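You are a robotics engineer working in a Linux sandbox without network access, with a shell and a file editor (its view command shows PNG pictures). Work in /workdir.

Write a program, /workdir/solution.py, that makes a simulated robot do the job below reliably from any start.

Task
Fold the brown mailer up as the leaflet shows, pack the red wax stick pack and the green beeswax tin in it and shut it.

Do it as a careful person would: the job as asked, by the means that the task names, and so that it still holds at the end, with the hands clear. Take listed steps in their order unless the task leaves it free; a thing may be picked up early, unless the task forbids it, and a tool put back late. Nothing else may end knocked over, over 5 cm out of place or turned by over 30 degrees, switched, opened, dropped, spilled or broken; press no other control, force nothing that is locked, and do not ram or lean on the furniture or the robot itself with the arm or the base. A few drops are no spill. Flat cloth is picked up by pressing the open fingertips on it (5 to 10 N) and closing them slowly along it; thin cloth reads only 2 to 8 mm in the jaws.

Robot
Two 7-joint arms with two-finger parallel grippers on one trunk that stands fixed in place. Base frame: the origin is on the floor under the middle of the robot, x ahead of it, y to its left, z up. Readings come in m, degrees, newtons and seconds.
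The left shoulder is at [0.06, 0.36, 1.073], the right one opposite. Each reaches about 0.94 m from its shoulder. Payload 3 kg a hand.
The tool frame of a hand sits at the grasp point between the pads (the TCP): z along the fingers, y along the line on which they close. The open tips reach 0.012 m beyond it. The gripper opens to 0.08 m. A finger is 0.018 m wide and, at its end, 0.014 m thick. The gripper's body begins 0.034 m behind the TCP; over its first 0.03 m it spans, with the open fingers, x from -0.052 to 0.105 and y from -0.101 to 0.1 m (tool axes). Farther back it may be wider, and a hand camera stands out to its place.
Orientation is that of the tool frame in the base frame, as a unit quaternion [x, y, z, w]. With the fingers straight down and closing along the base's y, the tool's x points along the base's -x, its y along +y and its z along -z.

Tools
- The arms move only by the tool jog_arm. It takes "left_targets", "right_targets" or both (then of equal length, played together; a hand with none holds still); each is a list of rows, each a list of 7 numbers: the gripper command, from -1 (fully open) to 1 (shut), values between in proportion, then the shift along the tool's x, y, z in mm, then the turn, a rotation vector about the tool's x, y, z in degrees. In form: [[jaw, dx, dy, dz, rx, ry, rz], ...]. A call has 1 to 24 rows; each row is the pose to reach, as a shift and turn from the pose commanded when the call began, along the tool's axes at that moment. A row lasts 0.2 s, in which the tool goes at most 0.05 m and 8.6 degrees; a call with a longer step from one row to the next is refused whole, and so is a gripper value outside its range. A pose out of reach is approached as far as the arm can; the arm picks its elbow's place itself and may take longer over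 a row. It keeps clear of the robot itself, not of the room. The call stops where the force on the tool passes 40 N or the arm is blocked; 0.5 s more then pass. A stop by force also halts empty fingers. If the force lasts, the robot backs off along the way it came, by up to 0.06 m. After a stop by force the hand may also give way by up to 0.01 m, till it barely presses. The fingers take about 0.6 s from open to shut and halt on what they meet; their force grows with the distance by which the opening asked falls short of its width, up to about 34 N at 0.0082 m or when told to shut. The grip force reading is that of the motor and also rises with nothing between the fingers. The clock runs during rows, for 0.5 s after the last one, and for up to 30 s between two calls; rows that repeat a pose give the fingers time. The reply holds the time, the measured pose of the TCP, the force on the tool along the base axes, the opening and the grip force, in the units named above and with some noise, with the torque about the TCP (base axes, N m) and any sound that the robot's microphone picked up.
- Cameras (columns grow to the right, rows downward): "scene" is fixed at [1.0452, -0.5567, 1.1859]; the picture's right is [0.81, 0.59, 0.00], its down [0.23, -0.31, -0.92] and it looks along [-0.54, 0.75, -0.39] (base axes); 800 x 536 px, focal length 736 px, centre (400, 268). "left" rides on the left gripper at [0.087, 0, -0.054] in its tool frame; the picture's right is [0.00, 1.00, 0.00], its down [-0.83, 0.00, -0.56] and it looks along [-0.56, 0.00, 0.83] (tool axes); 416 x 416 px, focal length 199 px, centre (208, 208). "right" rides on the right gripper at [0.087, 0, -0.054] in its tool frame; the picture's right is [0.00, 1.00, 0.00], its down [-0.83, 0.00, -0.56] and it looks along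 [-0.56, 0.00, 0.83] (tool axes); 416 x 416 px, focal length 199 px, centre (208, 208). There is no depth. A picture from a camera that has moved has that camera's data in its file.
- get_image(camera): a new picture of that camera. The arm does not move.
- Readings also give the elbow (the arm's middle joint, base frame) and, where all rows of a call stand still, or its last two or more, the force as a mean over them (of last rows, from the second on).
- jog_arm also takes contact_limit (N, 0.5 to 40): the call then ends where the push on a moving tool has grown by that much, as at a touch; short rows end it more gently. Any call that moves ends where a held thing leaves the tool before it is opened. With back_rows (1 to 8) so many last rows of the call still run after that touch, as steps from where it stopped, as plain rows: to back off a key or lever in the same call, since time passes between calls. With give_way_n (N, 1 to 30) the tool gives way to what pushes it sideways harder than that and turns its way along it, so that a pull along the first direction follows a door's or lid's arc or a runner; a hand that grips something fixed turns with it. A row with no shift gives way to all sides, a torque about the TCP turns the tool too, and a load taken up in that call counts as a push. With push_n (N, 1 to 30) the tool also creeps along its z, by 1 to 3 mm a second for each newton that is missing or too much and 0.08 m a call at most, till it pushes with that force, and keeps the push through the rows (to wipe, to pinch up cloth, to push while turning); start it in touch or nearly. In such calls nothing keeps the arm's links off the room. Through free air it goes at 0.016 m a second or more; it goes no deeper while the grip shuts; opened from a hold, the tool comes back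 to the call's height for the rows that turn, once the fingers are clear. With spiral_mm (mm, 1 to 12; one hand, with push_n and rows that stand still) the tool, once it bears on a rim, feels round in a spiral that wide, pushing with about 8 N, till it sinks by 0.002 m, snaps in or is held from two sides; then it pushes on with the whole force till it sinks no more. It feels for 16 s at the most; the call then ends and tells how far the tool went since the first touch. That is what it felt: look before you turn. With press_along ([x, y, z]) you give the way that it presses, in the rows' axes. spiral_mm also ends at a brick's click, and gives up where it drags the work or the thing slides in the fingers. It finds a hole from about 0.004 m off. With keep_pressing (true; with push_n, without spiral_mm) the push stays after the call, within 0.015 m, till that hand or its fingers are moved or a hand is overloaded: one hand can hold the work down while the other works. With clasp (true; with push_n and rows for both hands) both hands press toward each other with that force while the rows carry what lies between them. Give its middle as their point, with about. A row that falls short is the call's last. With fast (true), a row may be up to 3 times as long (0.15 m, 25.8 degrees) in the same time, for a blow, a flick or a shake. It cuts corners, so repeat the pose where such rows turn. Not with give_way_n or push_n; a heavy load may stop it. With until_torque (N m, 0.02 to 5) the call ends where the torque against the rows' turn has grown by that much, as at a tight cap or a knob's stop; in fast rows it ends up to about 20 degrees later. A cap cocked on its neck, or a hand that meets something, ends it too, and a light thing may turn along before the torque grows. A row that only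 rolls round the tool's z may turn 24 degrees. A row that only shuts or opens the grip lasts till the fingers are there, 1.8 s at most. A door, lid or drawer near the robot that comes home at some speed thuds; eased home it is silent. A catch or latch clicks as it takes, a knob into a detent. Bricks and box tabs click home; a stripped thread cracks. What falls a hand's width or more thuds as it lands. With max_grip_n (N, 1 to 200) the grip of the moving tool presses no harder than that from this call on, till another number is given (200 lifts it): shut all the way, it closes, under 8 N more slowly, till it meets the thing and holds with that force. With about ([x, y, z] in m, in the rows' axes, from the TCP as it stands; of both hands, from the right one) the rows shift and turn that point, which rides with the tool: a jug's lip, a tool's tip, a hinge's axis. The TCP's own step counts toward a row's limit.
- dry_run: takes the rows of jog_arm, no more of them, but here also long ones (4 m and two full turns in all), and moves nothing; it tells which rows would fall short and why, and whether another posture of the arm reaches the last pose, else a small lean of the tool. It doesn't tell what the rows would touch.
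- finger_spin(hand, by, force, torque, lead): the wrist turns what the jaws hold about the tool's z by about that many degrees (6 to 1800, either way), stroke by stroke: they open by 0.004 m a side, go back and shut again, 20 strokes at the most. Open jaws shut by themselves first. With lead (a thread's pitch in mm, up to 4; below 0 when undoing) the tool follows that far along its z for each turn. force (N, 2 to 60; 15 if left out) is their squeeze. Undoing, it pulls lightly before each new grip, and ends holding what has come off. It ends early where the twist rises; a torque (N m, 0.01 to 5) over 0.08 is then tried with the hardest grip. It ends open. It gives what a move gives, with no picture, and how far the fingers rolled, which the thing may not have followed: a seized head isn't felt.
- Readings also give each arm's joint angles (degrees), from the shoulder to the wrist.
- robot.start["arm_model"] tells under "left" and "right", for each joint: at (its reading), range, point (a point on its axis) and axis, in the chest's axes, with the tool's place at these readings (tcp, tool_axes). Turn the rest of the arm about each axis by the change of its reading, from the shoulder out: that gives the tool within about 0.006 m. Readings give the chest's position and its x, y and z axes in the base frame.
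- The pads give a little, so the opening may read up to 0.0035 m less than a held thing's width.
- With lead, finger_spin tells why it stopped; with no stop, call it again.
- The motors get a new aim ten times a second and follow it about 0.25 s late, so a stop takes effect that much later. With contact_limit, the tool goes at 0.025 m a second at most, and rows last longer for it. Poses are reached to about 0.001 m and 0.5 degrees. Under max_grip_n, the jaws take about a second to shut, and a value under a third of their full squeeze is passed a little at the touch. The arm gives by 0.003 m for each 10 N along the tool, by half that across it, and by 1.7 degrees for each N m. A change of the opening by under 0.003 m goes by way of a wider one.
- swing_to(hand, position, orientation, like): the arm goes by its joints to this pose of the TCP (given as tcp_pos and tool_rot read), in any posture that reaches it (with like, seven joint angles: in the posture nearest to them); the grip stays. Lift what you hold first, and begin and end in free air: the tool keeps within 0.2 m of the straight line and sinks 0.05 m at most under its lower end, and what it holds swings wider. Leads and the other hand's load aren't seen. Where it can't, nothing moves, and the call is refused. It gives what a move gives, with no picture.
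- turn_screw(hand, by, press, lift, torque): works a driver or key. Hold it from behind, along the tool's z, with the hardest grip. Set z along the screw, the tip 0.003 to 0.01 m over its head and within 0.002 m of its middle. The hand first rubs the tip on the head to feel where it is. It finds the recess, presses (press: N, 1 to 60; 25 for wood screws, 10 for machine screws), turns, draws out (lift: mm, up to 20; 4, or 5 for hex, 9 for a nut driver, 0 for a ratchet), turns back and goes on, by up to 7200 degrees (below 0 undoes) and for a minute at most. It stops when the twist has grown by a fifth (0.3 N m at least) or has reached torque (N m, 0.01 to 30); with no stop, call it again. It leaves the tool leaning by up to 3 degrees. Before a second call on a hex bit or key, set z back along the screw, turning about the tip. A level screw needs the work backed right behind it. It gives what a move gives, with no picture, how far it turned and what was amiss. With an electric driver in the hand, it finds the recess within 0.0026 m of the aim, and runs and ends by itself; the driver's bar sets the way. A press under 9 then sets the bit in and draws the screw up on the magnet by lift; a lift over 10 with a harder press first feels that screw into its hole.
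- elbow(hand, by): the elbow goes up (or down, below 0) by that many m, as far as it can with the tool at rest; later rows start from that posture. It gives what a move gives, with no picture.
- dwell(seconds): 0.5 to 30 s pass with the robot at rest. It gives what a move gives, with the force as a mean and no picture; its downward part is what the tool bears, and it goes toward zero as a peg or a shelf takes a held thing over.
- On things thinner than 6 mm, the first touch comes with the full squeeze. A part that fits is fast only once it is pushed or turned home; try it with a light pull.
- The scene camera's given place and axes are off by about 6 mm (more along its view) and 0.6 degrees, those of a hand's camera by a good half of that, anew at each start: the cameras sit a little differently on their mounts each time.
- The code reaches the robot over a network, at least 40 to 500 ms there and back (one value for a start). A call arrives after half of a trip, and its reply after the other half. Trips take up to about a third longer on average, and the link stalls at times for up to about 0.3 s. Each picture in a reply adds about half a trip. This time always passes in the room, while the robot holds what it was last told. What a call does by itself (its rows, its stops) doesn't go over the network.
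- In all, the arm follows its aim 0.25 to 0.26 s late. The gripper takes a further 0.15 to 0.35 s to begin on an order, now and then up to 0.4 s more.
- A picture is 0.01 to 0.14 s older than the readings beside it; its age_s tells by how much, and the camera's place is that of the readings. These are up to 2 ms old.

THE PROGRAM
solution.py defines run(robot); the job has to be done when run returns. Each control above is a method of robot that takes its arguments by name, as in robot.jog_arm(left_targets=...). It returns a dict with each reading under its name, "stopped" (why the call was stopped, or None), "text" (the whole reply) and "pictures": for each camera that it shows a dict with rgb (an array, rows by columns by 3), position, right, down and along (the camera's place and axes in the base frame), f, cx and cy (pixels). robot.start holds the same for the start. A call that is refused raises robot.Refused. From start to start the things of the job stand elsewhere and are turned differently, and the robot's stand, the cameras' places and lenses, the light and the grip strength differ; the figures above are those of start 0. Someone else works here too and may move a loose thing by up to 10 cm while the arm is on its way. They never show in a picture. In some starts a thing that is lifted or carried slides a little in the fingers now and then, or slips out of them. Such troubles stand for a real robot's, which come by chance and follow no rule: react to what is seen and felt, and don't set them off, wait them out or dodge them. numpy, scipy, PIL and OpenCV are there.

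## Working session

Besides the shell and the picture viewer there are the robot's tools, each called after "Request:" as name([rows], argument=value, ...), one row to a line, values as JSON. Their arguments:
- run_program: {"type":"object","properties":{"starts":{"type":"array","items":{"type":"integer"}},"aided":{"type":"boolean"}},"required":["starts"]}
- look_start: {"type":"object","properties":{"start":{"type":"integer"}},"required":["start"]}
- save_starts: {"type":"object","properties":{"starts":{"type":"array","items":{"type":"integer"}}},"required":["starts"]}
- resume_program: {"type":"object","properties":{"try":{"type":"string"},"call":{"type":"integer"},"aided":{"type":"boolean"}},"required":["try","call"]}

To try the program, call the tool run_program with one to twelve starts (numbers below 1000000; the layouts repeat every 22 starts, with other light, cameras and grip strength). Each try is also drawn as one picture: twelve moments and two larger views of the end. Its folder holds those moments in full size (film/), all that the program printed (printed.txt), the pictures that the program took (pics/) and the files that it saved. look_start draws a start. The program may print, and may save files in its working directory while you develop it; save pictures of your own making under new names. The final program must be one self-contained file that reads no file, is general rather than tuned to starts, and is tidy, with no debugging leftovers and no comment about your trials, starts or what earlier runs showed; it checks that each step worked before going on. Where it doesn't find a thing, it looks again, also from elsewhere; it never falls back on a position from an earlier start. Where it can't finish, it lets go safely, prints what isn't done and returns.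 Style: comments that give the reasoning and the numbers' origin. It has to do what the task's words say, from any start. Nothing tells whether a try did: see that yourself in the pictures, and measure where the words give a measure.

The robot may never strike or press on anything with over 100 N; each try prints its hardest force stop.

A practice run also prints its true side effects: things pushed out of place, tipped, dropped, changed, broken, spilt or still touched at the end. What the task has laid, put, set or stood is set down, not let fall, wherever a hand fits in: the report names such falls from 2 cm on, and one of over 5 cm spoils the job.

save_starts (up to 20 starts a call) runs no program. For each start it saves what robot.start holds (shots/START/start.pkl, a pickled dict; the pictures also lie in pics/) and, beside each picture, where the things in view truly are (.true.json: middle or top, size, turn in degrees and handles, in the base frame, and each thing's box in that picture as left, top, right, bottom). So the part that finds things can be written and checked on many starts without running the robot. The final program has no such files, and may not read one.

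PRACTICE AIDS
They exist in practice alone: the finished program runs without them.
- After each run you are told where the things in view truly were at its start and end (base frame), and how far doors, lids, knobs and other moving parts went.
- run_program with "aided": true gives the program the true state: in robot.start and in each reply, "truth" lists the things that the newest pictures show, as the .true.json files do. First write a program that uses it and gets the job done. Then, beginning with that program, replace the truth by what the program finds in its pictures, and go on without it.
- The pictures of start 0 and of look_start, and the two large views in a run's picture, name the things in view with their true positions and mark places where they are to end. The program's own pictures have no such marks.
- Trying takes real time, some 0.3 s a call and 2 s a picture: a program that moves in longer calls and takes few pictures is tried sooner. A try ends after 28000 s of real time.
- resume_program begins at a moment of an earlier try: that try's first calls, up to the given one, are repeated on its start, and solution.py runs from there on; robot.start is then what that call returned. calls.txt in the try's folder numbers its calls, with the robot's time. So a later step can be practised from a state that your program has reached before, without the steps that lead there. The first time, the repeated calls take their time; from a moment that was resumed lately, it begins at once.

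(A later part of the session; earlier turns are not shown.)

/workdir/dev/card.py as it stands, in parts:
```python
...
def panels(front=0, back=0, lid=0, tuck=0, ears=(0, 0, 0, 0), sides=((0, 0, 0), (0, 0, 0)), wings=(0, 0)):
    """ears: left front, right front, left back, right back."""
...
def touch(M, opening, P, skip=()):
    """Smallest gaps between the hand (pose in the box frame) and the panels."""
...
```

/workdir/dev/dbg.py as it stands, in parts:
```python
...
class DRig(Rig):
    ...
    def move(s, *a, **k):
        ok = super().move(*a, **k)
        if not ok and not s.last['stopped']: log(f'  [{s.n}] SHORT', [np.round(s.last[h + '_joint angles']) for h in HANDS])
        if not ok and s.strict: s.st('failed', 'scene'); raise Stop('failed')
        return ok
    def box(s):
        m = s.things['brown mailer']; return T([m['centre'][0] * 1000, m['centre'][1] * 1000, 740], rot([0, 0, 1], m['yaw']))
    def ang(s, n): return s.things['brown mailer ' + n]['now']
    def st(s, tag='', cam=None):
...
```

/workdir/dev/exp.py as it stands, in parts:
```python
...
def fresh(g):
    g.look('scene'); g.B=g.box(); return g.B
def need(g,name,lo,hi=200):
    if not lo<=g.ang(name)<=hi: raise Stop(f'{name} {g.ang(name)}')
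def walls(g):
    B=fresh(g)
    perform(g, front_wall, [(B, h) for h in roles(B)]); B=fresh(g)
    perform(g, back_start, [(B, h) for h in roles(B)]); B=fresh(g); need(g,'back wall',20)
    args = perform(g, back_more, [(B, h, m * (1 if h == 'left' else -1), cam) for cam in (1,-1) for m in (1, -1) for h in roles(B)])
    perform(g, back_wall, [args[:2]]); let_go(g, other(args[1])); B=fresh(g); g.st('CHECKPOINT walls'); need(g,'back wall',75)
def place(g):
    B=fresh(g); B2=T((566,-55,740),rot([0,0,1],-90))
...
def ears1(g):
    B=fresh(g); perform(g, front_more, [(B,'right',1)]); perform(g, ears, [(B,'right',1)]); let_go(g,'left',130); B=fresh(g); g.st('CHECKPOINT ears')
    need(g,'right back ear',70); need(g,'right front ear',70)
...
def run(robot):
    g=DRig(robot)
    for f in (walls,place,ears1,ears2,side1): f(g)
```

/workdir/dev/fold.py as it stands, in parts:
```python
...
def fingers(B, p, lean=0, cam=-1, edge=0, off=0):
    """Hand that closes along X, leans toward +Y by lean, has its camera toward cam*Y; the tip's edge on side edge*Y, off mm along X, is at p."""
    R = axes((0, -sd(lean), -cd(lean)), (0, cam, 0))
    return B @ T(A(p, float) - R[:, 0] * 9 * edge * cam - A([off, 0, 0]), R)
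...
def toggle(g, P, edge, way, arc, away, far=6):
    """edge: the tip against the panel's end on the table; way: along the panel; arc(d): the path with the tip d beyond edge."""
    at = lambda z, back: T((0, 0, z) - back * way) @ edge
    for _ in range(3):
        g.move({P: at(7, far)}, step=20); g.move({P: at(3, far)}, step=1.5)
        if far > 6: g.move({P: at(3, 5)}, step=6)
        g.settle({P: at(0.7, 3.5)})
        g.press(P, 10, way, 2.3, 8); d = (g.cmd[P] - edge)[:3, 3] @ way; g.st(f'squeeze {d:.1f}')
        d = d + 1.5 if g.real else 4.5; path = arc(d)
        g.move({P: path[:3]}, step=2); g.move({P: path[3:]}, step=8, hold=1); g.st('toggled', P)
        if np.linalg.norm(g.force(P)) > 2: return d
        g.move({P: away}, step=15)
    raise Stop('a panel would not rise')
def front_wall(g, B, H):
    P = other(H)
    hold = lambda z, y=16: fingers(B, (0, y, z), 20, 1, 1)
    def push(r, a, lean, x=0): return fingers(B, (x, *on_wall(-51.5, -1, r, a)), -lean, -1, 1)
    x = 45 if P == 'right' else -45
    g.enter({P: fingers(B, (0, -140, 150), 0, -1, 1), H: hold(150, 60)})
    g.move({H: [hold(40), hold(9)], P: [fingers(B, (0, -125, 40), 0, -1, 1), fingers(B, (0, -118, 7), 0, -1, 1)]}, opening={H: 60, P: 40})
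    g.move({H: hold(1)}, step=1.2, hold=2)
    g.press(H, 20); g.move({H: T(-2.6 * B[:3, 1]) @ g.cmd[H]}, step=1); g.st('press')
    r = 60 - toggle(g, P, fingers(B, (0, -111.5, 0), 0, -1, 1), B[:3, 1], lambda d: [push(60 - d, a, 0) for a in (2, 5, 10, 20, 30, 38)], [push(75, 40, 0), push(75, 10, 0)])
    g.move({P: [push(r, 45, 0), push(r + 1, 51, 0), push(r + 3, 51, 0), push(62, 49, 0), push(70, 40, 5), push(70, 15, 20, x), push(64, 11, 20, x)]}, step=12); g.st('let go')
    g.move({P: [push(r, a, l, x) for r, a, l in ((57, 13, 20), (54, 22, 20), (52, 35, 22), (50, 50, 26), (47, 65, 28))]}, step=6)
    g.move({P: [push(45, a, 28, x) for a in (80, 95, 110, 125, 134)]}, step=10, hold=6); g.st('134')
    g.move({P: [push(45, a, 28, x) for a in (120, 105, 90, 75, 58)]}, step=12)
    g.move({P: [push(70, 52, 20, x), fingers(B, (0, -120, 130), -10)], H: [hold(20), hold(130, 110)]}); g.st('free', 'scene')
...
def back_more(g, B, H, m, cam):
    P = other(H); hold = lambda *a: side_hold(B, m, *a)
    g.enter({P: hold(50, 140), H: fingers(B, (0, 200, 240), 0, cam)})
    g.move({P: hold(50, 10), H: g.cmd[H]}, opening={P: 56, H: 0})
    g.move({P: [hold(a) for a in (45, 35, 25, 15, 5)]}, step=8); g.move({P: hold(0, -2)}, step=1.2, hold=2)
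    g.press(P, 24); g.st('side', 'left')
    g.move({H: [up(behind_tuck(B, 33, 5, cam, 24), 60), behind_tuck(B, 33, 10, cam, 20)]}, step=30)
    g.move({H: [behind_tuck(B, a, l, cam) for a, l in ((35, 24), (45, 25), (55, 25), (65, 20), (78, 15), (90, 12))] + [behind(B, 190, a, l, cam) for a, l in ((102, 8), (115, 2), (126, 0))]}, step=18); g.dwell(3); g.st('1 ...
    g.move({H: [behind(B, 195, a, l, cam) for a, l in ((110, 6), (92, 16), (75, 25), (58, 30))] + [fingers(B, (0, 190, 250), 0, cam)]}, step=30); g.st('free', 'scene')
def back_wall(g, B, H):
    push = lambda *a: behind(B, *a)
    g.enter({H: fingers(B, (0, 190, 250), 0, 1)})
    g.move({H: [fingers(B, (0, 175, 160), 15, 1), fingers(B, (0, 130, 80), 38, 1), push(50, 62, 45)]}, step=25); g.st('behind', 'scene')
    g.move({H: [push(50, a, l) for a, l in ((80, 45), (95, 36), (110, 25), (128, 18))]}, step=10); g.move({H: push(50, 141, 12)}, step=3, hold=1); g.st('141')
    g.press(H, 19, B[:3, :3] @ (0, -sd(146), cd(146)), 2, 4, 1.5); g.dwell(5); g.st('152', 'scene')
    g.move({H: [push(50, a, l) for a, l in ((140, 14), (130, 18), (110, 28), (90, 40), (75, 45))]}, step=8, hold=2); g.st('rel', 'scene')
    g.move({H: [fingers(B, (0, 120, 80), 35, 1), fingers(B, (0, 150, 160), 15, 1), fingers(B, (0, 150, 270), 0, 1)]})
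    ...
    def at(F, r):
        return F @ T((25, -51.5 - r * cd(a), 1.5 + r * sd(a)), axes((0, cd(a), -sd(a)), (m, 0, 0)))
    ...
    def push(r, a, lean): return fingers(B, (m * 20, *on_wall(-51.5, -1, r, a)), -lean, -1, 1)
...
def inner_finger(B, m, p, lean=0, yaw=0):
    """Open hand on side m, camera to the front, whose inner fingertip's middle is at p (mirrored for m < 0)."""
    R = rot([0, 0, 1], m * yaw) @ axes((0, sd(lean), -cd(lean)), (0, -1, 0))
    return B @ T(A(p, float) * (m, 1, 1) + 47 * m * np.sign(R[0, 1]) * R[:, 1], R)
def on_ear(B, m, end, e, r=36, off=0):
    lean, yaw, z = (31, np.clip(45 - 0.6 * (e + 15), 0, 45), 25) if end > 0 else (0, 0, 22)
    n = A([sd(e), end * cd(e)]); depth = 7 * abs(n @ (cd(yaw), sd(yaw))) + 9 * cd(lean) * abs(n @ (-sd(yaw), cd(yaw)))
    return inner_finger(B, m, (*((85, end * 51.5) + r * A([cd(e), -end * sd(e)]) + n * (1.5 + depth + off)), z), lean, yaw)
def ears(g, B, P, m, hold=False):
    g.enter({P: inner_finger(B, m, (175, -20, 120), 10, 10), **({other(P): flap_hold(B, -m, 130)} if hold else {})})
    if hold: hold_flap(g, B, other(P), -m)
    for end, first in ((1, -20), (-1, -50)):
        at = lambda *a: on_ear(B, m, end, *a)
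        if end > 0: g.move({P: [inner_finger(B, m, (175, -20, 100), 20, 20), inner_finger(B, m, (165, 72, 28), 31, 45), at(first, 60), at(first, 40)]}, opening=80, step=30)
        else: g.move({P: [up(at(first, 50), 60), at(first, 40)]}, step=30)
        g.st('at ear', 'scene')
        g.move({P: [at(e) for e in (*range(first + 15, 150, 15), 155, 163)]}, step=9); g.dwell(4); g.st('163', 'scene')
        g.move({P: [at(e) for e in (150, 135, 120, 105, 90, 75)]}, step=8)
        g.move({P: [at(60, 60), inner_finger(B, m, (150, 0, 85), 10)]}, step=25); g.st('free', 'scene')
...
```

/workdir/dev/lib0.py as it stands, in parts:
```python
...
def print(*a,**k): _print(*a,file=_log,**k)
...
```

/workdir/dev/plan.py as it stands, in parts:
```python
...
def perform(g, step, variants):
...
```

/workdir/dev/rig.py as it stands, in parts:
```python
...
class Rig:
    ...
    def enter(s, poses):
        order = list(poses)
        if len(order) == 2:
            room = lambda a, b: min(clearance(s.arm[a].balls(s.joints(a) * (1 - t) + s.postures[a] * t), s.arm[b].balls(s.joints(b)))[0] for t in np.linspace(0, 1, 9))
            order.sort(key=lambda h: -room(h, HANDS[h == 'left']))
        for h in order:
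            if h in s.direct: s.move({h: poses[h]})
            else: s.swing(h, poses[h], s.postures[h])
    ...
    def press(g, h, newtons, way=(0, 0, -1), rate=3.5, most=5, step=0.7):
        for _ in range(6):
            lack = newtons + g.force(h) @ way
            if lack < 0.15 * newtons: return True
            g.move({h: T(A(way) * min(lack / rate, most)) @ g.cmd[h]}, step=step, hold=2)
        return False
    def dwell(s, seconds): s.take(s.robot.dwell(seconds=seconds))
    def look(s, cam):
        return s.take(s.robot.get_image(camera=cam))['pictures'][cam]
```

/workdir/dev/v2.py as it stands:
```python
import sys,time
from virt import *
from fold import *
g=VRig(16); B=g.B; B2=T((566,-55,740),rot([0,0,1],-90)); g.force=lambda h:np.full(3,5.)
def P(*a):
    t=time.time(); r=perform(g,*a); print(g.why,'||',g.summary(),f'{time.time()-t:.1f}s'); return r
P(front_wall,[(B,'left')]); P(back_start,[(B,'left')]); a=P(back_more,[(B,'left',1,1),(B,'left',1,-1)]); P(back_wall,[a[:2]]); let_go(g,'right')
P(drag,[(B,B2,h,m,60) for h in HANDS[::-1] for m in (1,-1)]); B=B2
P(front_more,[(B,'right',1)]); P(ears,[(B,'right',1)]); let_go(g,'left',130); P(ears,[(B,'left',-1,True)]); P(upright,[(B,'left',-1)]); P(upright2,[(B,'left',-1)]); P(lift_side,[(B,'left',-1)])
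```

Request:
run_program(starts=[16], aided=true)

```text
start 16: the program ran to its end; ended at 150 s after 75 calls; force stops 1, the hardest at 41 N; side effects: kit box flap is still touched; kit box right inner is still touched; picture: runs/037_start16/film.png
truly, at the start (base frame, m): brown mailer middle [0.532, -0.045, 0.741], turned -43.0 degrees; red wax stick pack middle [0.471, 0.191, 0.748], turned 27.0 degrees; brown mailer inside top [0.534, -0.042, 0.743], turned -43.0 degrees; green beeswax tin middle [0.334, 0.148, 0.749], turned -48.0 degrees; brown mailer right front ear middle [0.556, -0.177, 0.741], turned to -0.0 degrees (shut 90.0, open 0.0); brown mailer front wall middle [0.476, -0.105, 0.741], turned to 0.0 degrees (shut 90.0, open 0.0); brown mailer right outer wall middle [0.619, -0.126, 0.741], turned to -0.0 degrees (shut 90.0, open 0.0); brown mailer right wall top middle [0.644, -0.149, 0.741], turned to -0.0 degrees (shut 90.0, open 0.0); brown mailer right inner wall middle [0.668, -0.171, 0.741], turned to -0.0 degrees (shut 90.0, open 0.0); brown mailer left lid wing middle [0.569, 0.142, 0.741], turned to 0.0 degrees (shut 90.0, open 0.0); brown mailer left back ear middle [0.507, 0.087, 0.741], turned to 0.0 degrees (shut 90.0, open 0.0); brown mailer right back ear middle [0.665, -0.059, 0.741], turned to 0.0 degrees (shut 90.0, open 0.0); mailer leaflet middle [0.778, 0.236, 0.887], turned -47.0 degrees; brown mailer left inner wall middle [0.395, 0.081, 0.741], turned to -0.0 degrees (shut 90.0, open 0.0); brown mailer left front ear middle [0.398, -0.032, 0.741], turned to -0.0 degrees (shut 90.0, open 0.0); brown mailer back wall middle [0.587, 0.015, 0.741], turned to -0.0 degrees (shut 90.0, open 0.0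)
truly, at the end (base frame, m): brown mailer middle [0.523, -0.075, 0.741], turned -35.0 degrees; red wax stick pack middle [0.471, 0.191, 0.748], turned 27.0 degrees; brown mailer inside top [0.525, -0.071, 0.743], turned -35.0 degrees; green beeswax tin middle [0.334, 0.148, 0.749], turned -48.0 degrees; brown mailer right inner wall middle [0.674, -0.182, 0.741], turned to 0.3 degrees (shut 90.0, open 0.0); brown mailer right wall top middle [0.647, -0.163, 0.741], turned to -0.3 degrees (shut 90.0, open 0.0); brown mailer tuck flap middle [0.622, 0.067, 0.884], turned to 1.0 degrees (shut 90.0, open 0.0); brown mailer right outer wall middle [0.62, -0.143, 0.741], turned to 0.0 degrees (shut 90.0, open 0.0); brown mailer lid middle [0.594, 0.027, 0.826], turned to 0.1 degrees (shut 90.0, open 0.0); brown mailer right back ear middle [0.651, -0.079, 0.764], turned to 0.2 degrees (shut 90.0, open 0.0); brown mailer right front ear middle [0.575, -0.187, 0.769], turned to 0.0 degrees (shut 90.0, open 0.0); brown mailer right lid wing middle [0.675, -0.031, 0.826], turned to 0.2 degrees (shut 90.0, open 0.0); brown mailer left lid wing middle [0.513, 0.084, 0.826], turned to 0.3 degrees (shut 90.0, open 0.0); brown mailer back wall middle [0.564, -0.016, 0.765], turned to 49.3 degrees (shut 90.0, open 0.0); brown mailer left back ear middle [0.475, 0.045, 0.764], turned to 0.2 degrees (shut 90.0, open 0.0); brown mailer front wall middle [0.487, -0.126, 0.77], turned to 68.7 degrees (shut 90.0, open 0.0)
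truly, parts that move: brown mailer right front ear turns from 90 (shut) to 0 (open) degrees: -0 at the start, -0 to -0 on the way, 0 at the end; brown mailer front wall turns from 90 (shut) to 0 (open) degrees: 0 at the start, 0 to 130.6 on the way, 68.7 at the end; brown mailer right outer wall turns from 90 (shut) to 0 (open) degrees: -0 at the start, -0.1 to 0.4 on the way, 0 at the end; brown mailer right wall top turns from 90 (shut) to 0 (open) degrees: -0 at the start, -0.5 to -0 on the way, -0.3 at the end; brown mailer right inner wall turns from 90 (shut) to 0 (open) degrees: -0 at the start, -0 to 0.6 on the way, 0.3 at the end; brown mailer left lid wing turns from 90 (shut) to 0 (open) degrees: 0 at the start, 0 to 0.3 on the way, 0.3 at the end; brown mailer left back ear turns from 90 (shut) to 0 (open) degrees: 0 at the start, 0 to 0.2 on the way, 0.2 at the end; brown mailer right back ear turns from 90 (shut) to 0 (open) degrees: 0 at the start, 0 to 0.2 on the way, 0.2 at the end
failed
```

```bash
cd /workdir; dev/L 100 250
```

```text
== 037_start16 19:44:58
front_wall 33 L 50 R 45lim c 27 sw [27, 40] ['left']
[7] 16s press l(0.3,7.2,5.9|-6,2,15) r(-0.6,-128,6.1|0,-0,-1)  box(0,0,1) 0 t0
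[13] 25s squeeze 2.4 l(0.9,7.6,6.1|-3,4,13) r(-0.5,-121,0.4|1,-10,5)  box(1,-1,1) 0 t0
[16] 29s toggled l(1.4,8.4,6.0|-2,5,13) r(-0.2,-106,35|1,0,-0) F=5? box(1,2,1) 0 t0?
[22] 40s squeeze 5.2 l(1.5,8.4,6.0|-1,5,12) r(-0.1,-119,0.3|0,-13,3) F=4 box(1,2,1) 0 t0
[25] 43s toggled l(1.8,9.1,6.1|-1,7,12) r(0.1,-106,33|0,-10,3) F=37? box(1,4,1) 0 t0?
[26] 47s let go l(1.5,8.1,6.0|-1,5,13) r(44,-123,10|1,-0,-0) F=19 box(2,3,1) 0 t0
[28] 53s 134 l(1.6,8.1,6.0|-1,5,13) r(44,-29,32|-0,-2,3) F=131 box(2,3,1) 0 t0
[31] 57s free l(0.2,102,133|1,-1,-1) r(0.7,-119,130|0,0,0) F=69? box(1,2,2) 0 t0?
back_start 33 L 29lim R 50 c 34 sw [69, 39] ['left']
[39] 75s press l(0.3,98,7.0|-5,2,18) r(-0.4,-110,10|1,1,1) F=69 box(0,0,2) 0 t0
[46] 87s squeeze 5.7 l(0.8,98,7.0|-3,3,17) r(0.1,-61,0.4|-0,-10,2) F=102 box(1,1,2) 0 t0
[49] 92s toggled l(0.8,100,7.0|-2,6,16) r(-0.2,-46,49|1,-15,5) B=28? F=77? box(0,8,27) 0 t29?
[52] 99s 75 l(0.9,100,7.1|-2,6,17) r(-0.6,20,94|-0,-1,-0) B=74? F=70? lid=2? box(0,41,53) 0 t76?
[54] 102s free l(0.8,100,7.0|-2,7,17) r(0.1,-57,74|-0,-0,0) B=38? F=70? box(0,13,34) 0 t38?
[56] 106s off l(0.0,162,221|0,0,-0) r(-0.4,-120,221|-0,-0,-0) B=37? F=70? box(0,13,33) 0 t38?
back_more 10 L 33room R 29lim c 6 sw [40, 69] ['left', 1, 1]
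[65] 125s side l(-0.3,200,240|0,-1,1) r(177,7.2,5.7|-4,-8,20) B=35? F=69? box(0,-12,2) 0 t0?
[69] 137s 126 l(-0.4,-50,157|-0,0,0) r(177,7.4,5.7|-3,-6,20) B=118? F=69? lid=8? box(0,-12,2) 0 t0?
[71] 141s free l(0.8,190,250|0,0,0) r(177,7.5,5.7|-4,-5,20) B=62? F=69? box(0,-12,2) 0 t0?
back_wall 37 L 40lim R 50 c 72 sw [37] ['left']
  [73] STOP stopped in row 9 (left hand): limit at 41 N 
  [74] SHORT [array([ -31.,   72.,   64.,   89.,  -26.,   66., -102.]), array([-33.,  80.,  65.,  86., -56.,  68., -98.])]
[75] 150s failed l(-2.7,145,91|-14,21,27) r(182,6.1,5.4|8,-5,19) B=49? F=69? box(13,-43,1) 8 t0?
```

```bash
cd /workdir/dev; python3 - <<'EOF'
s=open('fold.py').read()
def cut(s,a,b,new): i=s.index(a); j=s.index(b,i); return s[:i]+new+s[j:]
s=s.replace("g.press(H, 20); g.move({H: T(-2.6 * B[:3, 1]) @ g.cmd[H]}, step=1); g.st('press')","g.press(H, 20); g.move({H: T(-2.6 * B[:3, 1]) @ g.cmd[H]}, step=1, hold=1); g.press(H, 23); g.st('press')")
s=s.replace("g.press(P, 10, way, 2.3, 8)","g.press(P, 11, way, 2.3, 8)").replace("d = d + 1.5 if g.real","d = d + 2 if g.real")
s=s.replace("((102, 8), (115, 2), (126, 0))]}, step=18); g.dwell(3)","((102, 8), (115, 2), (133, -4))]}, step=18); g.dwell(3)")
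s=s.replace("+ [fingers(B, (0, 190, 250), 0, cam)]}","+ [fingers(B, (0, 205, 235), 0, cam)]}")
s=cut(s,"    g.enter({H: fingers(B, (0, 190, 250), 0, 1)})","    g.move({H: [push(50, a, l) for a, l in ((80, 45)",'''    g.enter({H: fingers(B, (0, 205, 235), 0, 1)})
    g.move({H: [fingers(B, (0, 207, 125), 0, 1), fingers(B, (0, 170, 82), 24, 1), fingers(B, (0, 125, 47), 45, 1)]}, step=25); g.st('behind', 'scene')
''')
open('fold.py','w').write(s)
s=open('dbg.py').read()
s=s.replace("rot([0, 0, 1], m['yaw']))\n    def ang","rot([0, 0, 1], m['yaw'])) @ T((0, -51.5 * (1 - cd(m['tilt'])) - 1.5 * sd(m['tilt']), 0))\n    def ang")
open('dbg.py','w').write(s)
s=open('exp.py').read()
s=s.replace("need(g,'back wall',20)\n","need(g,'back wall',20)\ndef walls2(g):\n    B=fresh(g)\n").replace("(walls,place,","(walls2,place,")
open('exp.py','w').write(s)
EOF
python3 v2.py | cut -c1-150 | sed -n 3,4p; sed -n 55,59p ../runs/037_start16/calls.txt
```

```text
back_more 9 L 47room R 7lim c 8 sw [40, 84] ['left', 1, 1] || c 18 body/fork@126 | leaf -4 lcam@126 | tab 29 rcam@side | lim 6 r2@side |  1.7s
back_wall 36 L 30room R 50 c 72 sw [40] ['left'] || c 52 body/box@141 | leaf 45 lwrist@behind | tab 17 lcam@rel | lim 6 r2@swingl |  0.6s
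55 105.6 s jog_arm
56 105.8 s get_image
57 106.1 s get_image
58 110.6 s swing_to
59 113.2 s swing_to
```

Request:
resume_program(try="037_start16", call=56, aided=true)

```text
start 16: the program ran to its end; ended at 279 s after 86 calls; force stops 1, the hardest at 40 N; side effects: none; picture: runs/038_start16/film.png
truly, at the start (base frame, m): brown mailer middle [0.532, -0.045, 0.741], turned -43.0 degrees; red wax stick pack middle [0.471, 0.191, 0.748], turned 27.0 degrees; brown mailer inside top [0.534, -0.042, 0.743], turned -43.0 degrees; green beeswax tin middle [0.334, 0.148, 0.749], turned -48.0 degrees; brown mailer right front ear middle [0.556, -0.177, 0.741], turned to -0.0 degrees (shut 90.0, open 0.0); brown mailer front wall middle [0.476, -0.105, 0.741], turned to 0.0 degrees (shut 90.0, open 0.0); brown mailer right outer wall middle [0.619, -0.126, 0.741], turned to -0.0 degrees (shut 90.0, open 0.0); brown mailer right wall top middle [0.644, -0.149, 0.741], turned to -0.0 degrees (shut 90.0, open 0.0); brown mailer right inner wall middle [0.668, -0.171, 0.741], turned to -0.0 degrees (shut 90.0, open 0.0); brown mailer left lid wing middle [0.569, 0.142, 0.741], turned to 0.0 degrees (shut 90.0, open 0.0); brown mailer left back ear middle [0.507, 0.087, 0.741], turned to 0.0 degrees (shut 90.0, open 0.0); brown mailer right back ear middle [0.665, -0.059, 0.741], turned to 0.0 degrees (shut 90.0, open 0.0); mailer leaflet middle [0.778, 0.236, 0.887], turned -47.0 degrees; brown mailer left inner wall middle [0.395, 0.081, 0.741], turned to -0.0 degrees (shut 90.0, open 0.0); brown mailer left front ear middle [0.398, -0.032, 0.741], turned to -0.0 degrees (shut 90.0, open 0.0); brown mailer back wall middle [0.587, 0.015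, 0.741], turned to -0.0 degrees (shut 90.0, open 0.0)
truly, at the end (base frame, m): brown mailer middle [0.557, -0.034, 0.742], turned -92.0 degrees; red wax stick pack middle [0.471, 0.191, 0.748], turned 27.0 degrees; brown mailer inside top [0.561, -0.034, 0.743], turned -92.0 degrees; green beeswax tin middle [0.334, 0.148, 0.749], turned -48.0 degrees; brown mailer left lid wing middle [0.621, 0.063, 0.852], turned to 0.3 degrees (shut 90.0, open 0.0); brown mailer right inner wall middle [0.55, -0.22, 0.742], turned to 0.3 degrees (shut 90.0, open 0.0); brown mailer right wall top middle [0.551, -0.187, 0.742], turned to -0.4 degrees (shut 90.0, open 0.0); brown mailer left back ear middle [0.623, 0.069, 0.77], turned to -23.3 degrees (shut 90.0, open 0.0); brown mailer left front ear middle [0.501, 0.074, 0.771], turned to -24.2 degrees (shut 90.0, open 0.0); brown mailer right lid wing middle [0.614, -0.135, 0.852], turned to -1.3 degrees (shut 90.0, open 0.0); brown mailer right back ear middle [0.606, -0.143, 0.771], turned to 2.2 degrees (shut 90.0, open 0.0); brown mailer left wall top middle [0.562, 0.119, 0.742], turned to 1.3 degrees (shut 90.0, open 0.0); brown mailer left outer wall middle [0.561, 0.085, 0.742], turned to -0.0 degrees (shut 90.0, open 0.0); brown mailer right outer wall middle [0.552, -0.153, 0.742], turned to 0.1 degrees (shut 90.0, open 0.0); brown mailer left inner wall middle [0.564, 0.152, 0.743], turned to 1.2 degrees (shut 90.0, open 0.0); brown mailer right front ear middle [0.497, -0.139, 0.771], turned to -13.4 degrees (shut 90.0, open 0.0)
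truly, parts that move: brown mailer right front ear turns from 90 (shut) to 0 (open) degrees: -0 at the start, -49.1 to -0 on the way, -13.4 at the end; brown mailer front wall turns from 90 (shut) to 0 (open) degrees: 0 at the start, 0 to 154 on the way, 91.5 at the end; brown mailer right outer wall turns from 90 (shut) to 0 (open) degrees: -0 at the start, -0 to 0.3 on the way, 0.1 at the end; brown mailer right wall top turns from 90 (shut) to 0 (open) degrees: -0 at the start, -0.6 to -0 on the way, -0.4 at the end; brown mailer right inner wall turns from 90 (shut) to 0 (open) degrees: -0 at the start, -0 to 0.6 on the way, 0.3 at the end; brown mailer left lid wing turns from 90 (shut) to 0 (open) degrees: 0 at the start, 0 to 0.4 on the way, 0.3 at the end; brown mailer left back ear turns from 90 (shut) to 0 (open) degrees: 0 at the start, -49.4 to 0.2 on the way, -23.3 at the end; brown mailer right back ear turns from 90 (shut) to 0 (open) degrees: 0 at the start, -49.4 to 2.6 on the way, 2.2 at the end
right back ear 2.2
```

```bash
cd /workdir; dev/L 100 270
```

```text
== 038_start16 19:55:03
back_more 9 L 45room R 7lim c 8 sw [40, 84] ['left', 1, 1]
[10] 125s side l(-0.5,199,240|-0,0,1) r(177,7.4,5.7|-4,-6,22) B=34? F=69? box(0,0,2) 0 t0?
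[15] 138s 126 l(1.0,-69,142|0,1,0) r(177,7.5,5.7|-3,-5,23) B=128? F=69? lid=8? T=2? box(0,0,2) 0 t0?
[17] 142s free l(-0.1,205,233|0,-0,0) r(177,7.6,5.7|-3,-5,23) B=69? F=69? box(0,0,2) 0 t0?
back_wall 37 L 38lim R 50 c 72 sw [38] ['left']
[20] 147s behind l(0.7,123,49|1,-0,1) r(177,7.7,5.7|-4,-5,23) B=69? F=69? box(1,1,2) 0 t0?
[22] 152s 141 l(0.6,24,34|-2,5,5) r(177,7.6,5.7|-4,-4,21) B=138 F=69 lbe=-3 rbe=-3 box(0,0,1) 0 t0
[29] 166s 152 l(1.1,16,23|-1,5,8) r(177,7.7,5.7|-3,-4,21) B=154? F=69? lbe=-49? rbe=-49? box(1,-1,1) 1 t0?
[31] 170s rel l(-0.4,72,42|1,-1,1) r(177,8.0,5.9|-3,-5,22) B=92? F=68? lbe=-23? rbe=-23? box(1,-1,2) 1 t0?
[34] 174s CHECKPOINT walls l(-0.8,150,269|1,-0,0) r(176,8.0,196|-1,1,-1) B=91? F=68? lbe=-23? rbe=-23? box(0,0,2) 0 t0?
drag 36 L 50 R 50 c 118 sw [40] ['right', 1, 68.4]
[38] 182s pinched l(-1.0,150,270|0,0,-0) r(25,-65,38|-0,0,-0) B=90 F=68 lbe=-23? rbe=-23 box(-1,1,2) 0 t0
[40] 187s dragged l(-0.9,150,270|-0,1,-0) r(-2.5,-49,39|-0,0,0) B=88? F=68? lbe=-23? rbe=-23? box(29,15,2) -47 t0?
[43] 190s CHECKPOINT dragged l(-120,71,269|0,0,-0) r(25,-80,136|-0,0,-0) B=88? F=68? lbe=-23? rbe=-23? box(-0,0,1) -0 t0?
front_more 31 L 50 R 25lim c 90 sw [36, 85] ['right', 1]
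[61] 229s 152 l(-159,1.1,5.9|-2,-4,24) r(20,-18,19|3,-6,15) B=88? F=154? lbe=-23? lfe=-49? rbe=-23? rfe=-49? box(-0,2,1) -0 t0?
[63] 232s rel l(-159,1.1,5.9|-2,-6,23) r(20,-79,38|1,-0,-0) B=88? F=92? lbe=-23? lfe=-24? rbe=-23? rfe=-24? box(-0,2,2) -0 t0?
ears 36 L 50 R 36lim c 157 sw [40] ['right', 1]
[67] 239s at ear l(-160,1.4,5.7|-3,-3,24) r(160,112,25|11,6,3) B=93? F=92? lbe=-23? lfe=-24? rbe=-39? rfe=-24? box(-1,-2,1) -1 t0?
  [68] STOP stopped in row 14 (left hand): limit at 40 N 
[72] 252s 163 l(-163,3.8,5.7|-8,2,27) r(102,31,26|0,0,0) B=93? F=92? lbe=-23? lfe=-24? rbe=2? rfe=-12? box(-25,-7,2) -2 t0?
[75] 258s free l(-163,3.8,5.7|-9,1,27) r(199,-0.5,86|0,0,1) B=85? F=92? lbe=-23? lfe=-24? rbe=2? rfe=-18? box(-25,-7,2) -2 t0?
[77] 260s at ear l(-162,3.6,5.8|-9,1,28) r(149,-91,23|-1,-1,0) B=85? F=92? lbe=-23? lfe=-24? rbe=2? rfe=-18? box(-25,-7,2) -2 t0?
[81] 271s 163 l(-162,3.6,5.8|-8,2,26) r(102,-29,22|0,-0,-0) B=85? F=92? lbe=-23? lfe=-24? rbe=2? rfe=-13? box(-25,-7,2) -2 t0?
[84] 276s free l(-162,3.4,5.7|-8,2,26) r(197,-1.4,85|0,0,-1) B=85? F=92? lbe=-23? lfe=-24? rbe=2? rfe=-13? box(-25,-7,2) -2 t0?
[86] 278s CHECKPOINT ears l(-137,3.5,126|-0,1,-1) r(219,16,84|-1,1,-0) B=85? F=92? lbe=-23? lfe=-24? rbe=2? rfe=-13? box(0,0,2) 0 t0?
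```

```bash
cd /workdir/dev; cat > t1.py <<'EOF'
from fold import *
from card import *
I=np.eye(4)
def ear(e,lean,yaw,r,z=24):
    n = A([sd(e), cd(e)]); depth = 7 * abs(n @ (cd(yaw), sd(yaw))) + 9 * cd(lean) * abs(n @ (-sd(yaw), cd(yaw)))
    return inner_finger(I, 1, (*((85, 51.5) + r * A([cd(e), -sd(e)]) + n * (1.5 + depth)), z), lean, yaw)
for e in (-45,-25,0,20,40,60,80):
    P=panels(88,88,ears=(-25,-25,-20,e))
    for yaw in (85,65,45,25,5):
        print(e,yaw,' | '.join(touch(ear(e,l,yaw,38),80,P,skip=[('pad','RB'),('shank','RB')]).rsplit(' ',2)[0] for l in (25,33)))
EOF
python3 t1.py
```

```text
-45 85 body/Rwing -14 body/RB 13 | body/Rwing 0 body/RB 16
-45 65 body/Rwing -24 shank/Rwing 10 | body/Rwing -20 shank/Rwing 10
-45 45 body/Rwing -24 body/lid 1 | body/Rwing -19 shank/Rwing 6
-45 25 body/Rwing -25 body/lid -16 | body/Rwing -22 body/lid -10
-45 5 body/lid -26 body/Rwing -24 | body/Rwing -24 body/lid -22
-25 85 body/Rwing -4 shank/Rwing 16 | body/Rwing 11 cam/table 17
-25 65 body/Rwing -20 shank/Rwing 10 | body/Rwing 4 shank/Rwing 16
-25 45 body/Rwing -18 shank/Rwing 4 | body/Rwing 0 shank/Rwing 9
-25 25 body/Rwing -16 body/lid -2 | body/Rwing -5 shank/Rwing 4
-25 5 body/Rwing -21 body/lid -15 | body/Rwing -14 body/lid -12
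0 85 body/Rwing 9 pad/Router 17 | pad/Router 16 cam/table 17
0 65 body/Rwing 6 pad/Router 17 | pad/Router 16 body/Rwing 17
0 45 body/Rwing 3 body/RB 14 | body/Rwing 13 pad/Router 16
0 25 body/Rwing 1 shank/Rwing 8 | body/Rwing 8 body/RB 14
0 5 body/Rwing -4 body/lid -2 | body/Rwing 3 body/lid 6
20 85 body/Rwing 11 pad/Router 17 | pad/Router 16 cam/table 17
20 65 body/Rwing 13 pad/Router 17 | pad/Router 16 cam/table 17
20 45 body/Rwing 14 pad/Router 17 | pad/Router 16 cam/table 17
20 25 body/Rwing 13 body/RB 14 | cam/Rinner 14 pad/Router 16
20 5 body/Rwing 8 body/lid 10 | body/RB 14 body/Rwing 15
40 85 body/Rwing 9 box/Rwing 10 | box/Rwing 9 pad/Router 16
40 65 box/Rwing 8 body/Rwing 15 | box/Rwing 8 pad/Router 16
40 45 box/Rwing 9 pad/Router 17 | box/Rwing 11 pad/Router 16
40 25 box/Rwing 16 pad/Router 17 | pad/Router 16 cam/table 17
40 5 body/RB 14 pad/Rinner 17 | pad/Rinner 16 pad/Router 16
60 85 box/Rwing -2 body/Rwing 3 | box/Rwing -3 body/Rwing 15
60 65 box/Rwing -5 body/Rwing 14 | box/Rwing -4 pad/Router 16
60 45 box/Rwing -3 pad/Router 17 | box/Rwing 3 body/RF 15
60 25 box/Rwing 7 body/RF 16 | body/front 8 body/RF 8
60 5 pad/Rinner 17 pad/Router 17 | pad/Rinner 16 pad/Router 16
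80 85 body/Rwing -15 box/Rwing -11 | box/Rwing -12 body/Rwing 4
80 65 box/Rwing -17 body/Rwing 8 | box/Rwing -16 pad/Router 16
80 45 box/Rwing -12 body/RF 9 | box/Rwing 1 body/RF 5
80 25 box/Rwing 3 body/front 10 | body/front 3 body/RF 5
80 5 cam/RF 13 box/Rwing 14 | body/front 11 body/RF 12
```

```bash
cd /workdir/dev; python3 - <<'EOF'
s=open('fold.py').read()
s=s.replace("(31, np.clip(45 - 0.6 * (e + 15), 0, 45), 25)","(32, np.clip(65 - e, 0, 85), 24)")
s=s.replace("((1, -20), (-1, -50))","((1, -42), (-1, -50))")
s=s.replace("g.enter({P: inner_finger(B, m, (175, -20, 120), 10, 10),","g.enter({P: inner_finger(B, m, (185, 70, 120), 15, 85),")
s=s.replace("[inner_finger(B, m, (175, -20, 100), 20, 20), inner_finger(B, m, (165, 72, 28), 31, 45), at(first, 60), at(first, 40)]","[inner_finger(B, m, (160, 90, 30), 32, 85), at(first, 43)]")
s=s.replace("[at(e) for e in (*range(first + 15, 150, 15), 155, 163)]}, step=9)","[at(e, np.clip(38 - e / 8, 36, 43)) for e in (*range(first + 15, 150, 15), 155, 163)]}, step=10)")
open('fold.py','w').write(s)
s=open('exp.py').read()
s=s.replace("perform(g, front_more, [(B,'right',1)]); perform","perform").replace("(walls2,place,ears1","(ears1")
s=s.replace("ears2,side1): f(g)","ears2,side1): f(g)").replace("(ears1,","(ears1,")
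open('exp.py','w').write(s)
EOF
python3 v2.py | cut -c1-170 | sed -n 7,8p; grep -n " 23[0-9]\.. s" ../runs/038_start16/calls.txt; tail -3 exp.py
```

```text
ears 21 L 50 R 13jump c 158 sw [54] ['right', 1] || c 128 box/body@163 | leaf 98 lcam@swingr | tab 25 rcam@163 | lim 10 r7@163 |  1.0s
ears 7 L 0room R 50 c 158 sw [40, 40] ['left', -1, True] || c 128 body/box@163 | leaf 4 lbody@at ear | tab 25 lcam@163 | lim 12 l6@free |  1.8s
118:118 231.9 s jog_arm
119:119 232.1 s get_image
120:120 233.5 s jog_arm
121:121 236.1 s swing_to
122:122 238.6 s jog_arm
123:123 238.7 s get_image
def run(robot):
    g=DRig(robot)
    for f in (ears1,ears2,side1): f(g)
```

Request:
resume_program(try="038_start16", call=120, aided=true)

```text
start 16: the program ran to its end; ended at 279 s after 23 calls; force stops 1, the hardest at 40 N; side effects: none; picture: runs/039_start16/film.png
truly, at the start (base frame, m): brown mailer middle [0.532, -0.045, 0.741], turned -43.0 degrees; red wax stick pack middle [0.471, 0.191, 0.748], turned 27.0 degrees; brown mailer inside top [0.534, -0.042, 0.743], turned -43.0 degrees; green beeswax tin middle [0.334, 0.148, 0.749], turned -48.0 degrees; brown mailer right front ear middle [0.556, -0.177, 0.741], turned to -0.0 degrees (shut 90.0, open 0.0); brown mailer front wall middle [0.476, -0.105, 0.741], turned to 0.0 degrees (shut 90.0, open 0.0); brown mailer right outer wall middle [0.619, -0.126, 0.741], turned to -0.0 degrees (shut 90.0, open 0.0); brown mailer right wall top middle [0.644, -0.149, 0.741], turned to -0.0 degrees (shut 90.0, open 0.0); brown mailer right inner wall middle [0.668, -0.171, 0.741], turned to -0.0 degrees (shut 90.0, open 0.0); brown mailer left lid wing middle [0.569, 0.142, 0.741], turned to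 0.0 degrees (shut 90.0, open 0.0); brown mailer left back ear middle [0.507, 0.087, 0.741], turned to 0.0 degrees (shut 90.0, open 0.0); brown mailer right back ear middle [0.665, -0.059, 0.741], turned to 0.0 degrees (shut 90.0, open 0.0); mailer leaflet middle [0.778, 0.236, 0.887], turned -47.0 degrees; brown mailer left inner wall middle [0.395, 0.081, 0.741], turned to -0.0 degrees (shut 90.0, open 0.0); brown mailer left front ear middle [0.398, -0.032, 0.741], turned to -0.0 degrees (shut 90.0, open 0.0); brown mailer back wall middle [0.587, 0.015, 0.741], turned to -0.0 degrees (shut 90.0, open 0.0)
truly, at the end (base frame, m): brown mailer middle [0.574, -0.032, 0.742], turned -87.0 degrees; red wax stick pack middle [0.471, 0.191, 0.748], turned 27.0 degrees; brown mailer inside top [0.578, -0.032, 0.743], turned -87.0 degrees; green beeswax tin middle [0.334, 0.148, 0.749], turned -48.0 degrees; brown mailer left lid wing middle [0.627, 0.07, 0.852], turned to 0.3 degrees (shut 90.0, open 0.0); brown mailer right inner wall middle [0.583, -0.218, 0.742], turned to 0.3 degrees (shut 90.0, open 0.0); brown mailer right wall top middle [0.582, -0.185, 0.742], turned to 0.1 degrees (shut 90.0, open 0.0); brown mailer left front ear middle [0.507, 0.07, 0.771], turned to -27.7 degrees (shut 90.0, open 0.0); brown mailer left back ear middle [0.631, 0.077, 0.77], turned to -22.9 degrees (shut 90.0, open 0.0); brown mailer right outer wall middle [0.58, -0.151, 0.742], turned to 0.2 degrees (shut 90.0, open 0.0); brown mailer right front ear middle [0.518, -0.14, 0.771], turned to -27.7 degrees (shut 90.0, open 0.0); brown mailer right lid wing middle [0.637, -0.128, 0.852], turned to 0.2 degrees (shut 90.0, open 0.0); brown mailer left wall top middle [0.567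, 0.121, 0.742], turned to 0.8 degrees (shut 90.0, open 0.0); brown mailer left outer wall middle [0.568, 0.087, 0.742], turned to -0.0 degrees (shut 90.0, open 0.0); brown mailer right back ear middle [0.611, -0.124, 0.772], turned to 67.5 degrees (shut 90.0, open 0.0); brown mailer left inner wall middle [0.565, 0.154, 0.742], turned to 0.8 degrees (shut 90.0, open 0.0)
truly, parts that move: brown mailer right front ear turns from 90 (shut) to 0 (open) degrees: -0 at the start, -56.3 to -0 on the way, -27.7 at the end; brown mailer front wall turns from 90 (shut) to 0 (open) degrees: 0 at the start, 0 to 156.2 on the way, 90.4 at the end; brown mailer right outer wall turns from 90 (shut) to 0 (open) degrees: -0 at the start, -0 to 0.2 on the way, 0.2 at the end; brown mailer right wall top turns from 90 (shut) to 0 (open) degrees: -0 at the start, -0.6 to 0.1 on the way, 0.1 at the end; brown mailer right inner wall turns from 90 (shut) to 0 (open) degrees: -0 at the start, -0 to 0.6 on the way, 0.3 at the end; brown mailer left lid wing turns from 90 (shut) to 0 (open) degrees: 0 at the start, 0 to 0.4 on the way, 0.3 at the end; brown mailer left back ear turns from 90 (shut) to 0 (open) degrees: 0 at the start, -48.5 to 0.2 on the way, -22.9 at the end; brown mailer right back ear turns from 90 (shut) to 0 (open) degrees: 0 at the start, -48.5 to 118.1 on the way, 67.5 at the end
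right back ear 67.5
```

```bash
cd /workdir; dev/L 100 270
```

```text
== 039_start16 20:03:18
ears 20 L 50 R 12lim c 156 sw [70] ['right', 1]
[4] 239s at ear l(-158,2.9,5.8|1,-6,25) r(114,136,23|1,0,0) B=89? F=92? lbe=-23? lfe=-28? rbe=-22? rfe=-28? box(0,0,2) 0 t0?
  [6] STOP stopped in row 3 (left hand): limit at 40 N 
[10] 255s 163 l(-159,2.8,5.9|-1,-0,5) r(103,31,24|2,-1,0) B=89? F=92? lbe=-23? lfe=-28? rbe=118? rfe=-28? box(-23,8,1) 2 t0?
[13] 260s free l(-158,2.6,6.4|-1,-0,3) r(201,0.1,84|0,-0,0) B=89? F=92? lbe=-23? lfe=-28? rbe=68? rfe=-28? box(-23,7,1) 2 t0?
[15] 262s at ear l(-159,2.6,6.3|-1,-2,4) r(151,-89,21|-1,-1,0) B=86? F=92? lbe=-23? lfe=-28? rbe=68? rfe=-28? box(-23,7,1) 2 t0?
[18] 272s 163 l(-158,2.7,6.3|0,-0,4) r(105,-29,21|0,-0,0) B=86? F=90? lbe=-23? lfe=-28? rbe=68? rfe=-28? box(-23,7,1) 2 t0?
[21] 277s free l(-159,2.7,6.4|1,-1,4) r(199,-0.5,85|0,0,1) B=86? F=90? lbe=-23? lfe=-28? rbe=68? rfe=-28? box(-23,7,1) 2 t0?
[23] 279s CHECKPOINT ears l(-136,-0.0,136|-0,-0,-1) r(222,-15,84|-1,-0,0) B=86? F=90? lbe=-23? lfe=-28? rbe=68? rfe=-28? box(0,0,2) 0 t0?
```

```bash
cd /workdir; ls runs/039_start16/pics | head -20; tail -n +119 runs/039_start16/calls.txt | head -16; dev/M 039 2 1.0 -7 -6
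```

```text
152_scene.json
152_scene.png
155_scene.json
155_scene.png
162_scene.json
162_scene.png
165_scene.json
165_scene.png
167_scene.json
167_scene.png
170_scene.json
170_scene.png
173_scene.json
173_scene.png
175_scene.json
175_scene.png
119 231.3 s get_image
120 232.6 s jog_arm
121 232.8 s get_image
122 237.5 s swing_to
123 239.4 s jog_arm
124 239.6 s get_image
125 244.9 s jog_arm
126 246.0 s jog_arm
127 249.1 s jog_arm
128 250.2 s jog_arm
129 254.9 s dwell
130 255.1 s get_image
131 258.2 s jog_arm
132 259.7 s jog_arm
133 259.9 s get_image
134 262.1 s jog_arm
```

View /workdir/pics/v.png

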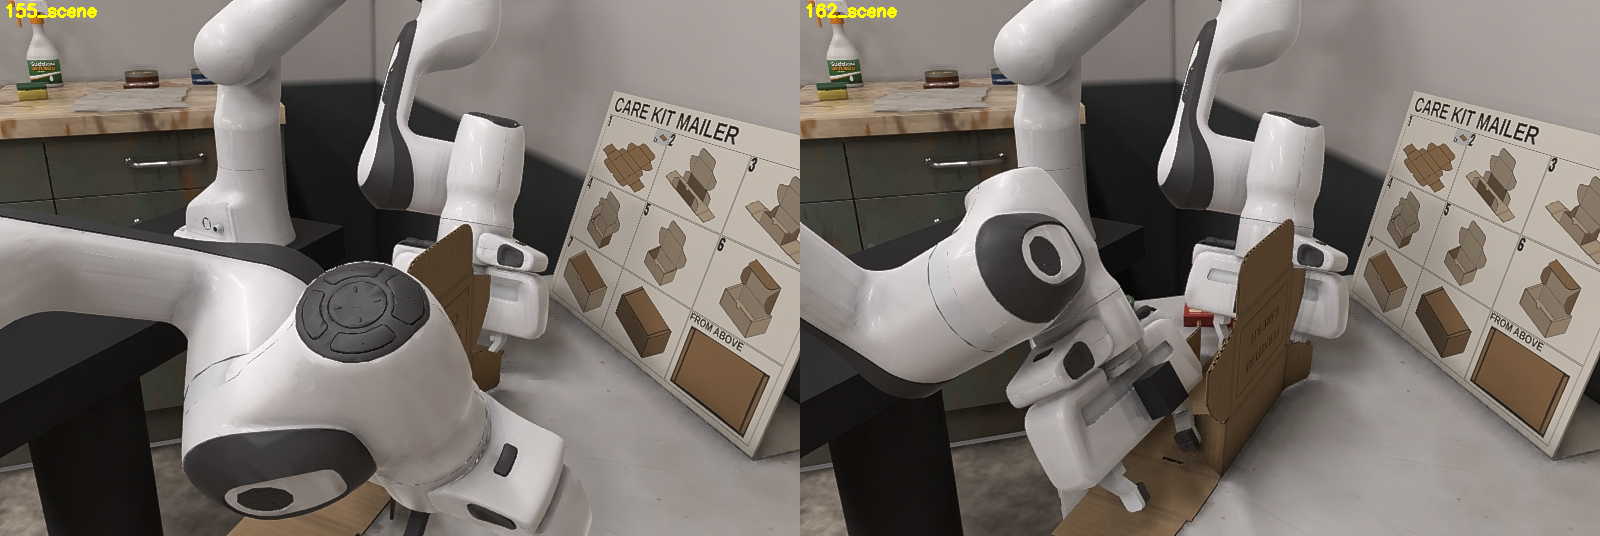

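```bash
cd /workdir/dev; cp exp.py exp_main.py; cat > exp.py <<'EOF'
from exp_main import *
def sweep(g,B,P,m):
    at = lambda *a: on_ear(B, m, 1, *a)
    g.enter({P: inner_finger(B, m, (185, 70, 120), 15, 85)})
    g.move({P:[inner_finger(B, m, (160, 90, 30), 32, 85), at(-42, 43)]}, opening=80, step=30)
    for es in ((-27,-12,3,18,33),(48,),(63,),(78,),(85,),(93,),(108,),(123,),(138,)):
        g.move({P:[at(e,np.clip(38 - e / 8, 36, 43)) for e in es]},step=10); g.st(f'e{es[-1]}',P)
        if g.real and abs((inv(B)@g.box())[0,3])>8: g.look('left'); g.look('scene'); return
def run(robot):
    g=DRig(robot); B=fresh(g); perform(g,sweep,[(B,'right',1)])
EOF
```

```text
(no output)
```

Request:
resume_program(try="038_start16", call=120, aided=true)

```text
start 16: the program ran to its end; ended at 256 s after 25 calls; force stops 1, the hardest at 40 N; side effects: kit box left side is still touched; kit box right back ear is still touched; picture: runs/040_start16/film.png
truly, at the start (base frame, m): brown mailer middle [0.532, -0.045, 0.741], turned -43.0 degrees; red wax stick pack middle [0.471, 0.191, 0.748], turned 27.0 degrees; brown mailer inside top [0.534, -0.042, 0.743], turned -43.0 degrees; green beeswax tin middle [0.334, 0.148, 0.749], turned -48.0 degrees; brown mailer right front ear middle [0.556, -0.177, 0.741], turned to -0.0 degrees (shut 90.0, open 0.0); brown mailer front wall middle [0.476, -0.105, 0.741], turned to 0.0 degrees (shut 90.0, open 0.0); brown mailer right outer wall middle [0.619, -0.126, 0.741], turned to -0.0 degrees (shut 90.0, open 0.0); brown mailer right wall top middle [0.644, -0.149, 0.741], turned to -0.0 degrees (shut 90.0, open 0.0); brown mailer right inner wall middle [0.668, -0.171, 0.741], turned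 to -0.0 degrees (shut 90.0, open 0.0); brown mailer left lid wing middle [0.569, 0.142, 0.741], turned to 0.0 degrees (shut 90.0, open 0.0); brown mailer left back ear middle [0.507, 0.087, 0.741], turned to 0.0 degrees (shut 90.0, open 0.0); brown mailer right back ear middle [0.665, -0.059, 0.741], turned to 0.0 degrees (shut 90.0, open 0.0); mailer leaflet middle [0.778, 0.236, 0.887], turned -47.0 degrees; brown mailer left inner wall middle [0.395, 0.081, 0.741], turned to -0.0 degrees (shut 90.0, open 0.0); brown mailer left front ear middle [0.398, -0.032, 0.741], turned to -0.0 degrees (shut 90.0, open 0.0); brown mailer back wall middle [0.587, 0.015, 0.741], turned to -0.0 degrees (shut 90.0, open 0.0)
truly, at the end (base frame, m): brown mailer middle [0.573, -0.036, 0.741], turned -88.0 degrees; red wax stick pack middle [0.471, 0.191, 0.748], turned 27.0 degrees; brown mailer inside top [0.577, -0.036, 0.743], turned -88.0 degrees; green beeswax tin middle [0.334, 0.148, 0.749], turned -48.0 degrees; brown mailer left wall top middle [0.567, 0.116, 0.741], turned to 0.1 degrees (shut 90.0, open 0.0); brown mailer left outer wall middle [0.568, 0.083, 0.741], turned to -0.0 degrees (shut 90.0, open 0.0); brown mailer right outer wall middle [0.578, -0.155, 0.742], turned to 0.1 degrees (shut 90.0, open 0.0); brown mailer right wall top middle [0.579, -0.189, 0.742], turned to 0.4 degrees (shut 90.0, open 0.0); brown mailer left inner wall middle [0.565, 0.149, 0.742], turned to 0.7 degrees (shut 90.0, open 0.0); brown mailer right back ear middle [0.605, -0.115, 0.77], turned to 103.2 degrees (shut 90.0, open 0.0); brown mailer right inner wall middle [0.581, -0.222, 0.742], turned to 0.3 degrees (shut 90.0, open 0.0); brown mailer right front ear middle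 [0.517, -0.144, 0.771], turned to -27.7 degrees (shut 90.0, open 0.0); brown mailer left back ear middle [0.628, 0.072, 0.771], turned to -22.9 degrees (shut 90.0, open 0.0); brown mailer left front ear middle [0.508, 0.066, 0.771], turned to -27.7 degrees (shut 90.0, open 0.0); brown mailer right lid wing middle [0.624, -0.134, 0.852], turned to 0.2 degrees (shut 90.0, open 0.0); brown mailer left lid wing middle [0.616, 0.065, 0.852], turned to 0.3 degrees (shut 90.0, open 0.0)
truly, parts that move: brown mailer right front ear turns from 90 (shut) to 0 (open) degrees: -0 at the start, -27.7 to -0 on the way, -27.7 at the end; brown mailer front wall turns from 90 (shut) to 0 (open) degrees: 0 at the start, 0 to 92.5 on the way, 92.5 at the end; brown mailer right outer wall turns from 90 (shut) to 0 (open) degrees: -0 at the start, -0.9 to 0.1 on the way, 0.1 at the end; brown mailer right wall top turns from 90 (shut) to 0 (open) degrees: -0 at the start, -0.4 to 0.4 on the way, 0.4 at the end; brown mailer right inner wall turns from 90 (shut) to 0 (open) degrees: -0 at the start, -0 to 0.4 on the way, 0.3 at the end; brown mailer left lid wing turns from 90 (shut) to 0 (open) degrees: 0 at the start, 0 to 0.3 on the way, 0.3 at the end; brown mailer left back ear turns from 90 (shut) to 0 (open) degrees: 0 at the start, -23 to 0 on the way, -22.9 at the end; brown mailer right back ear turns from 90 (shut) to 0 (open) degrees: 0 at the start, -23 to 103.5 on the way, 103.2 at the end
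```

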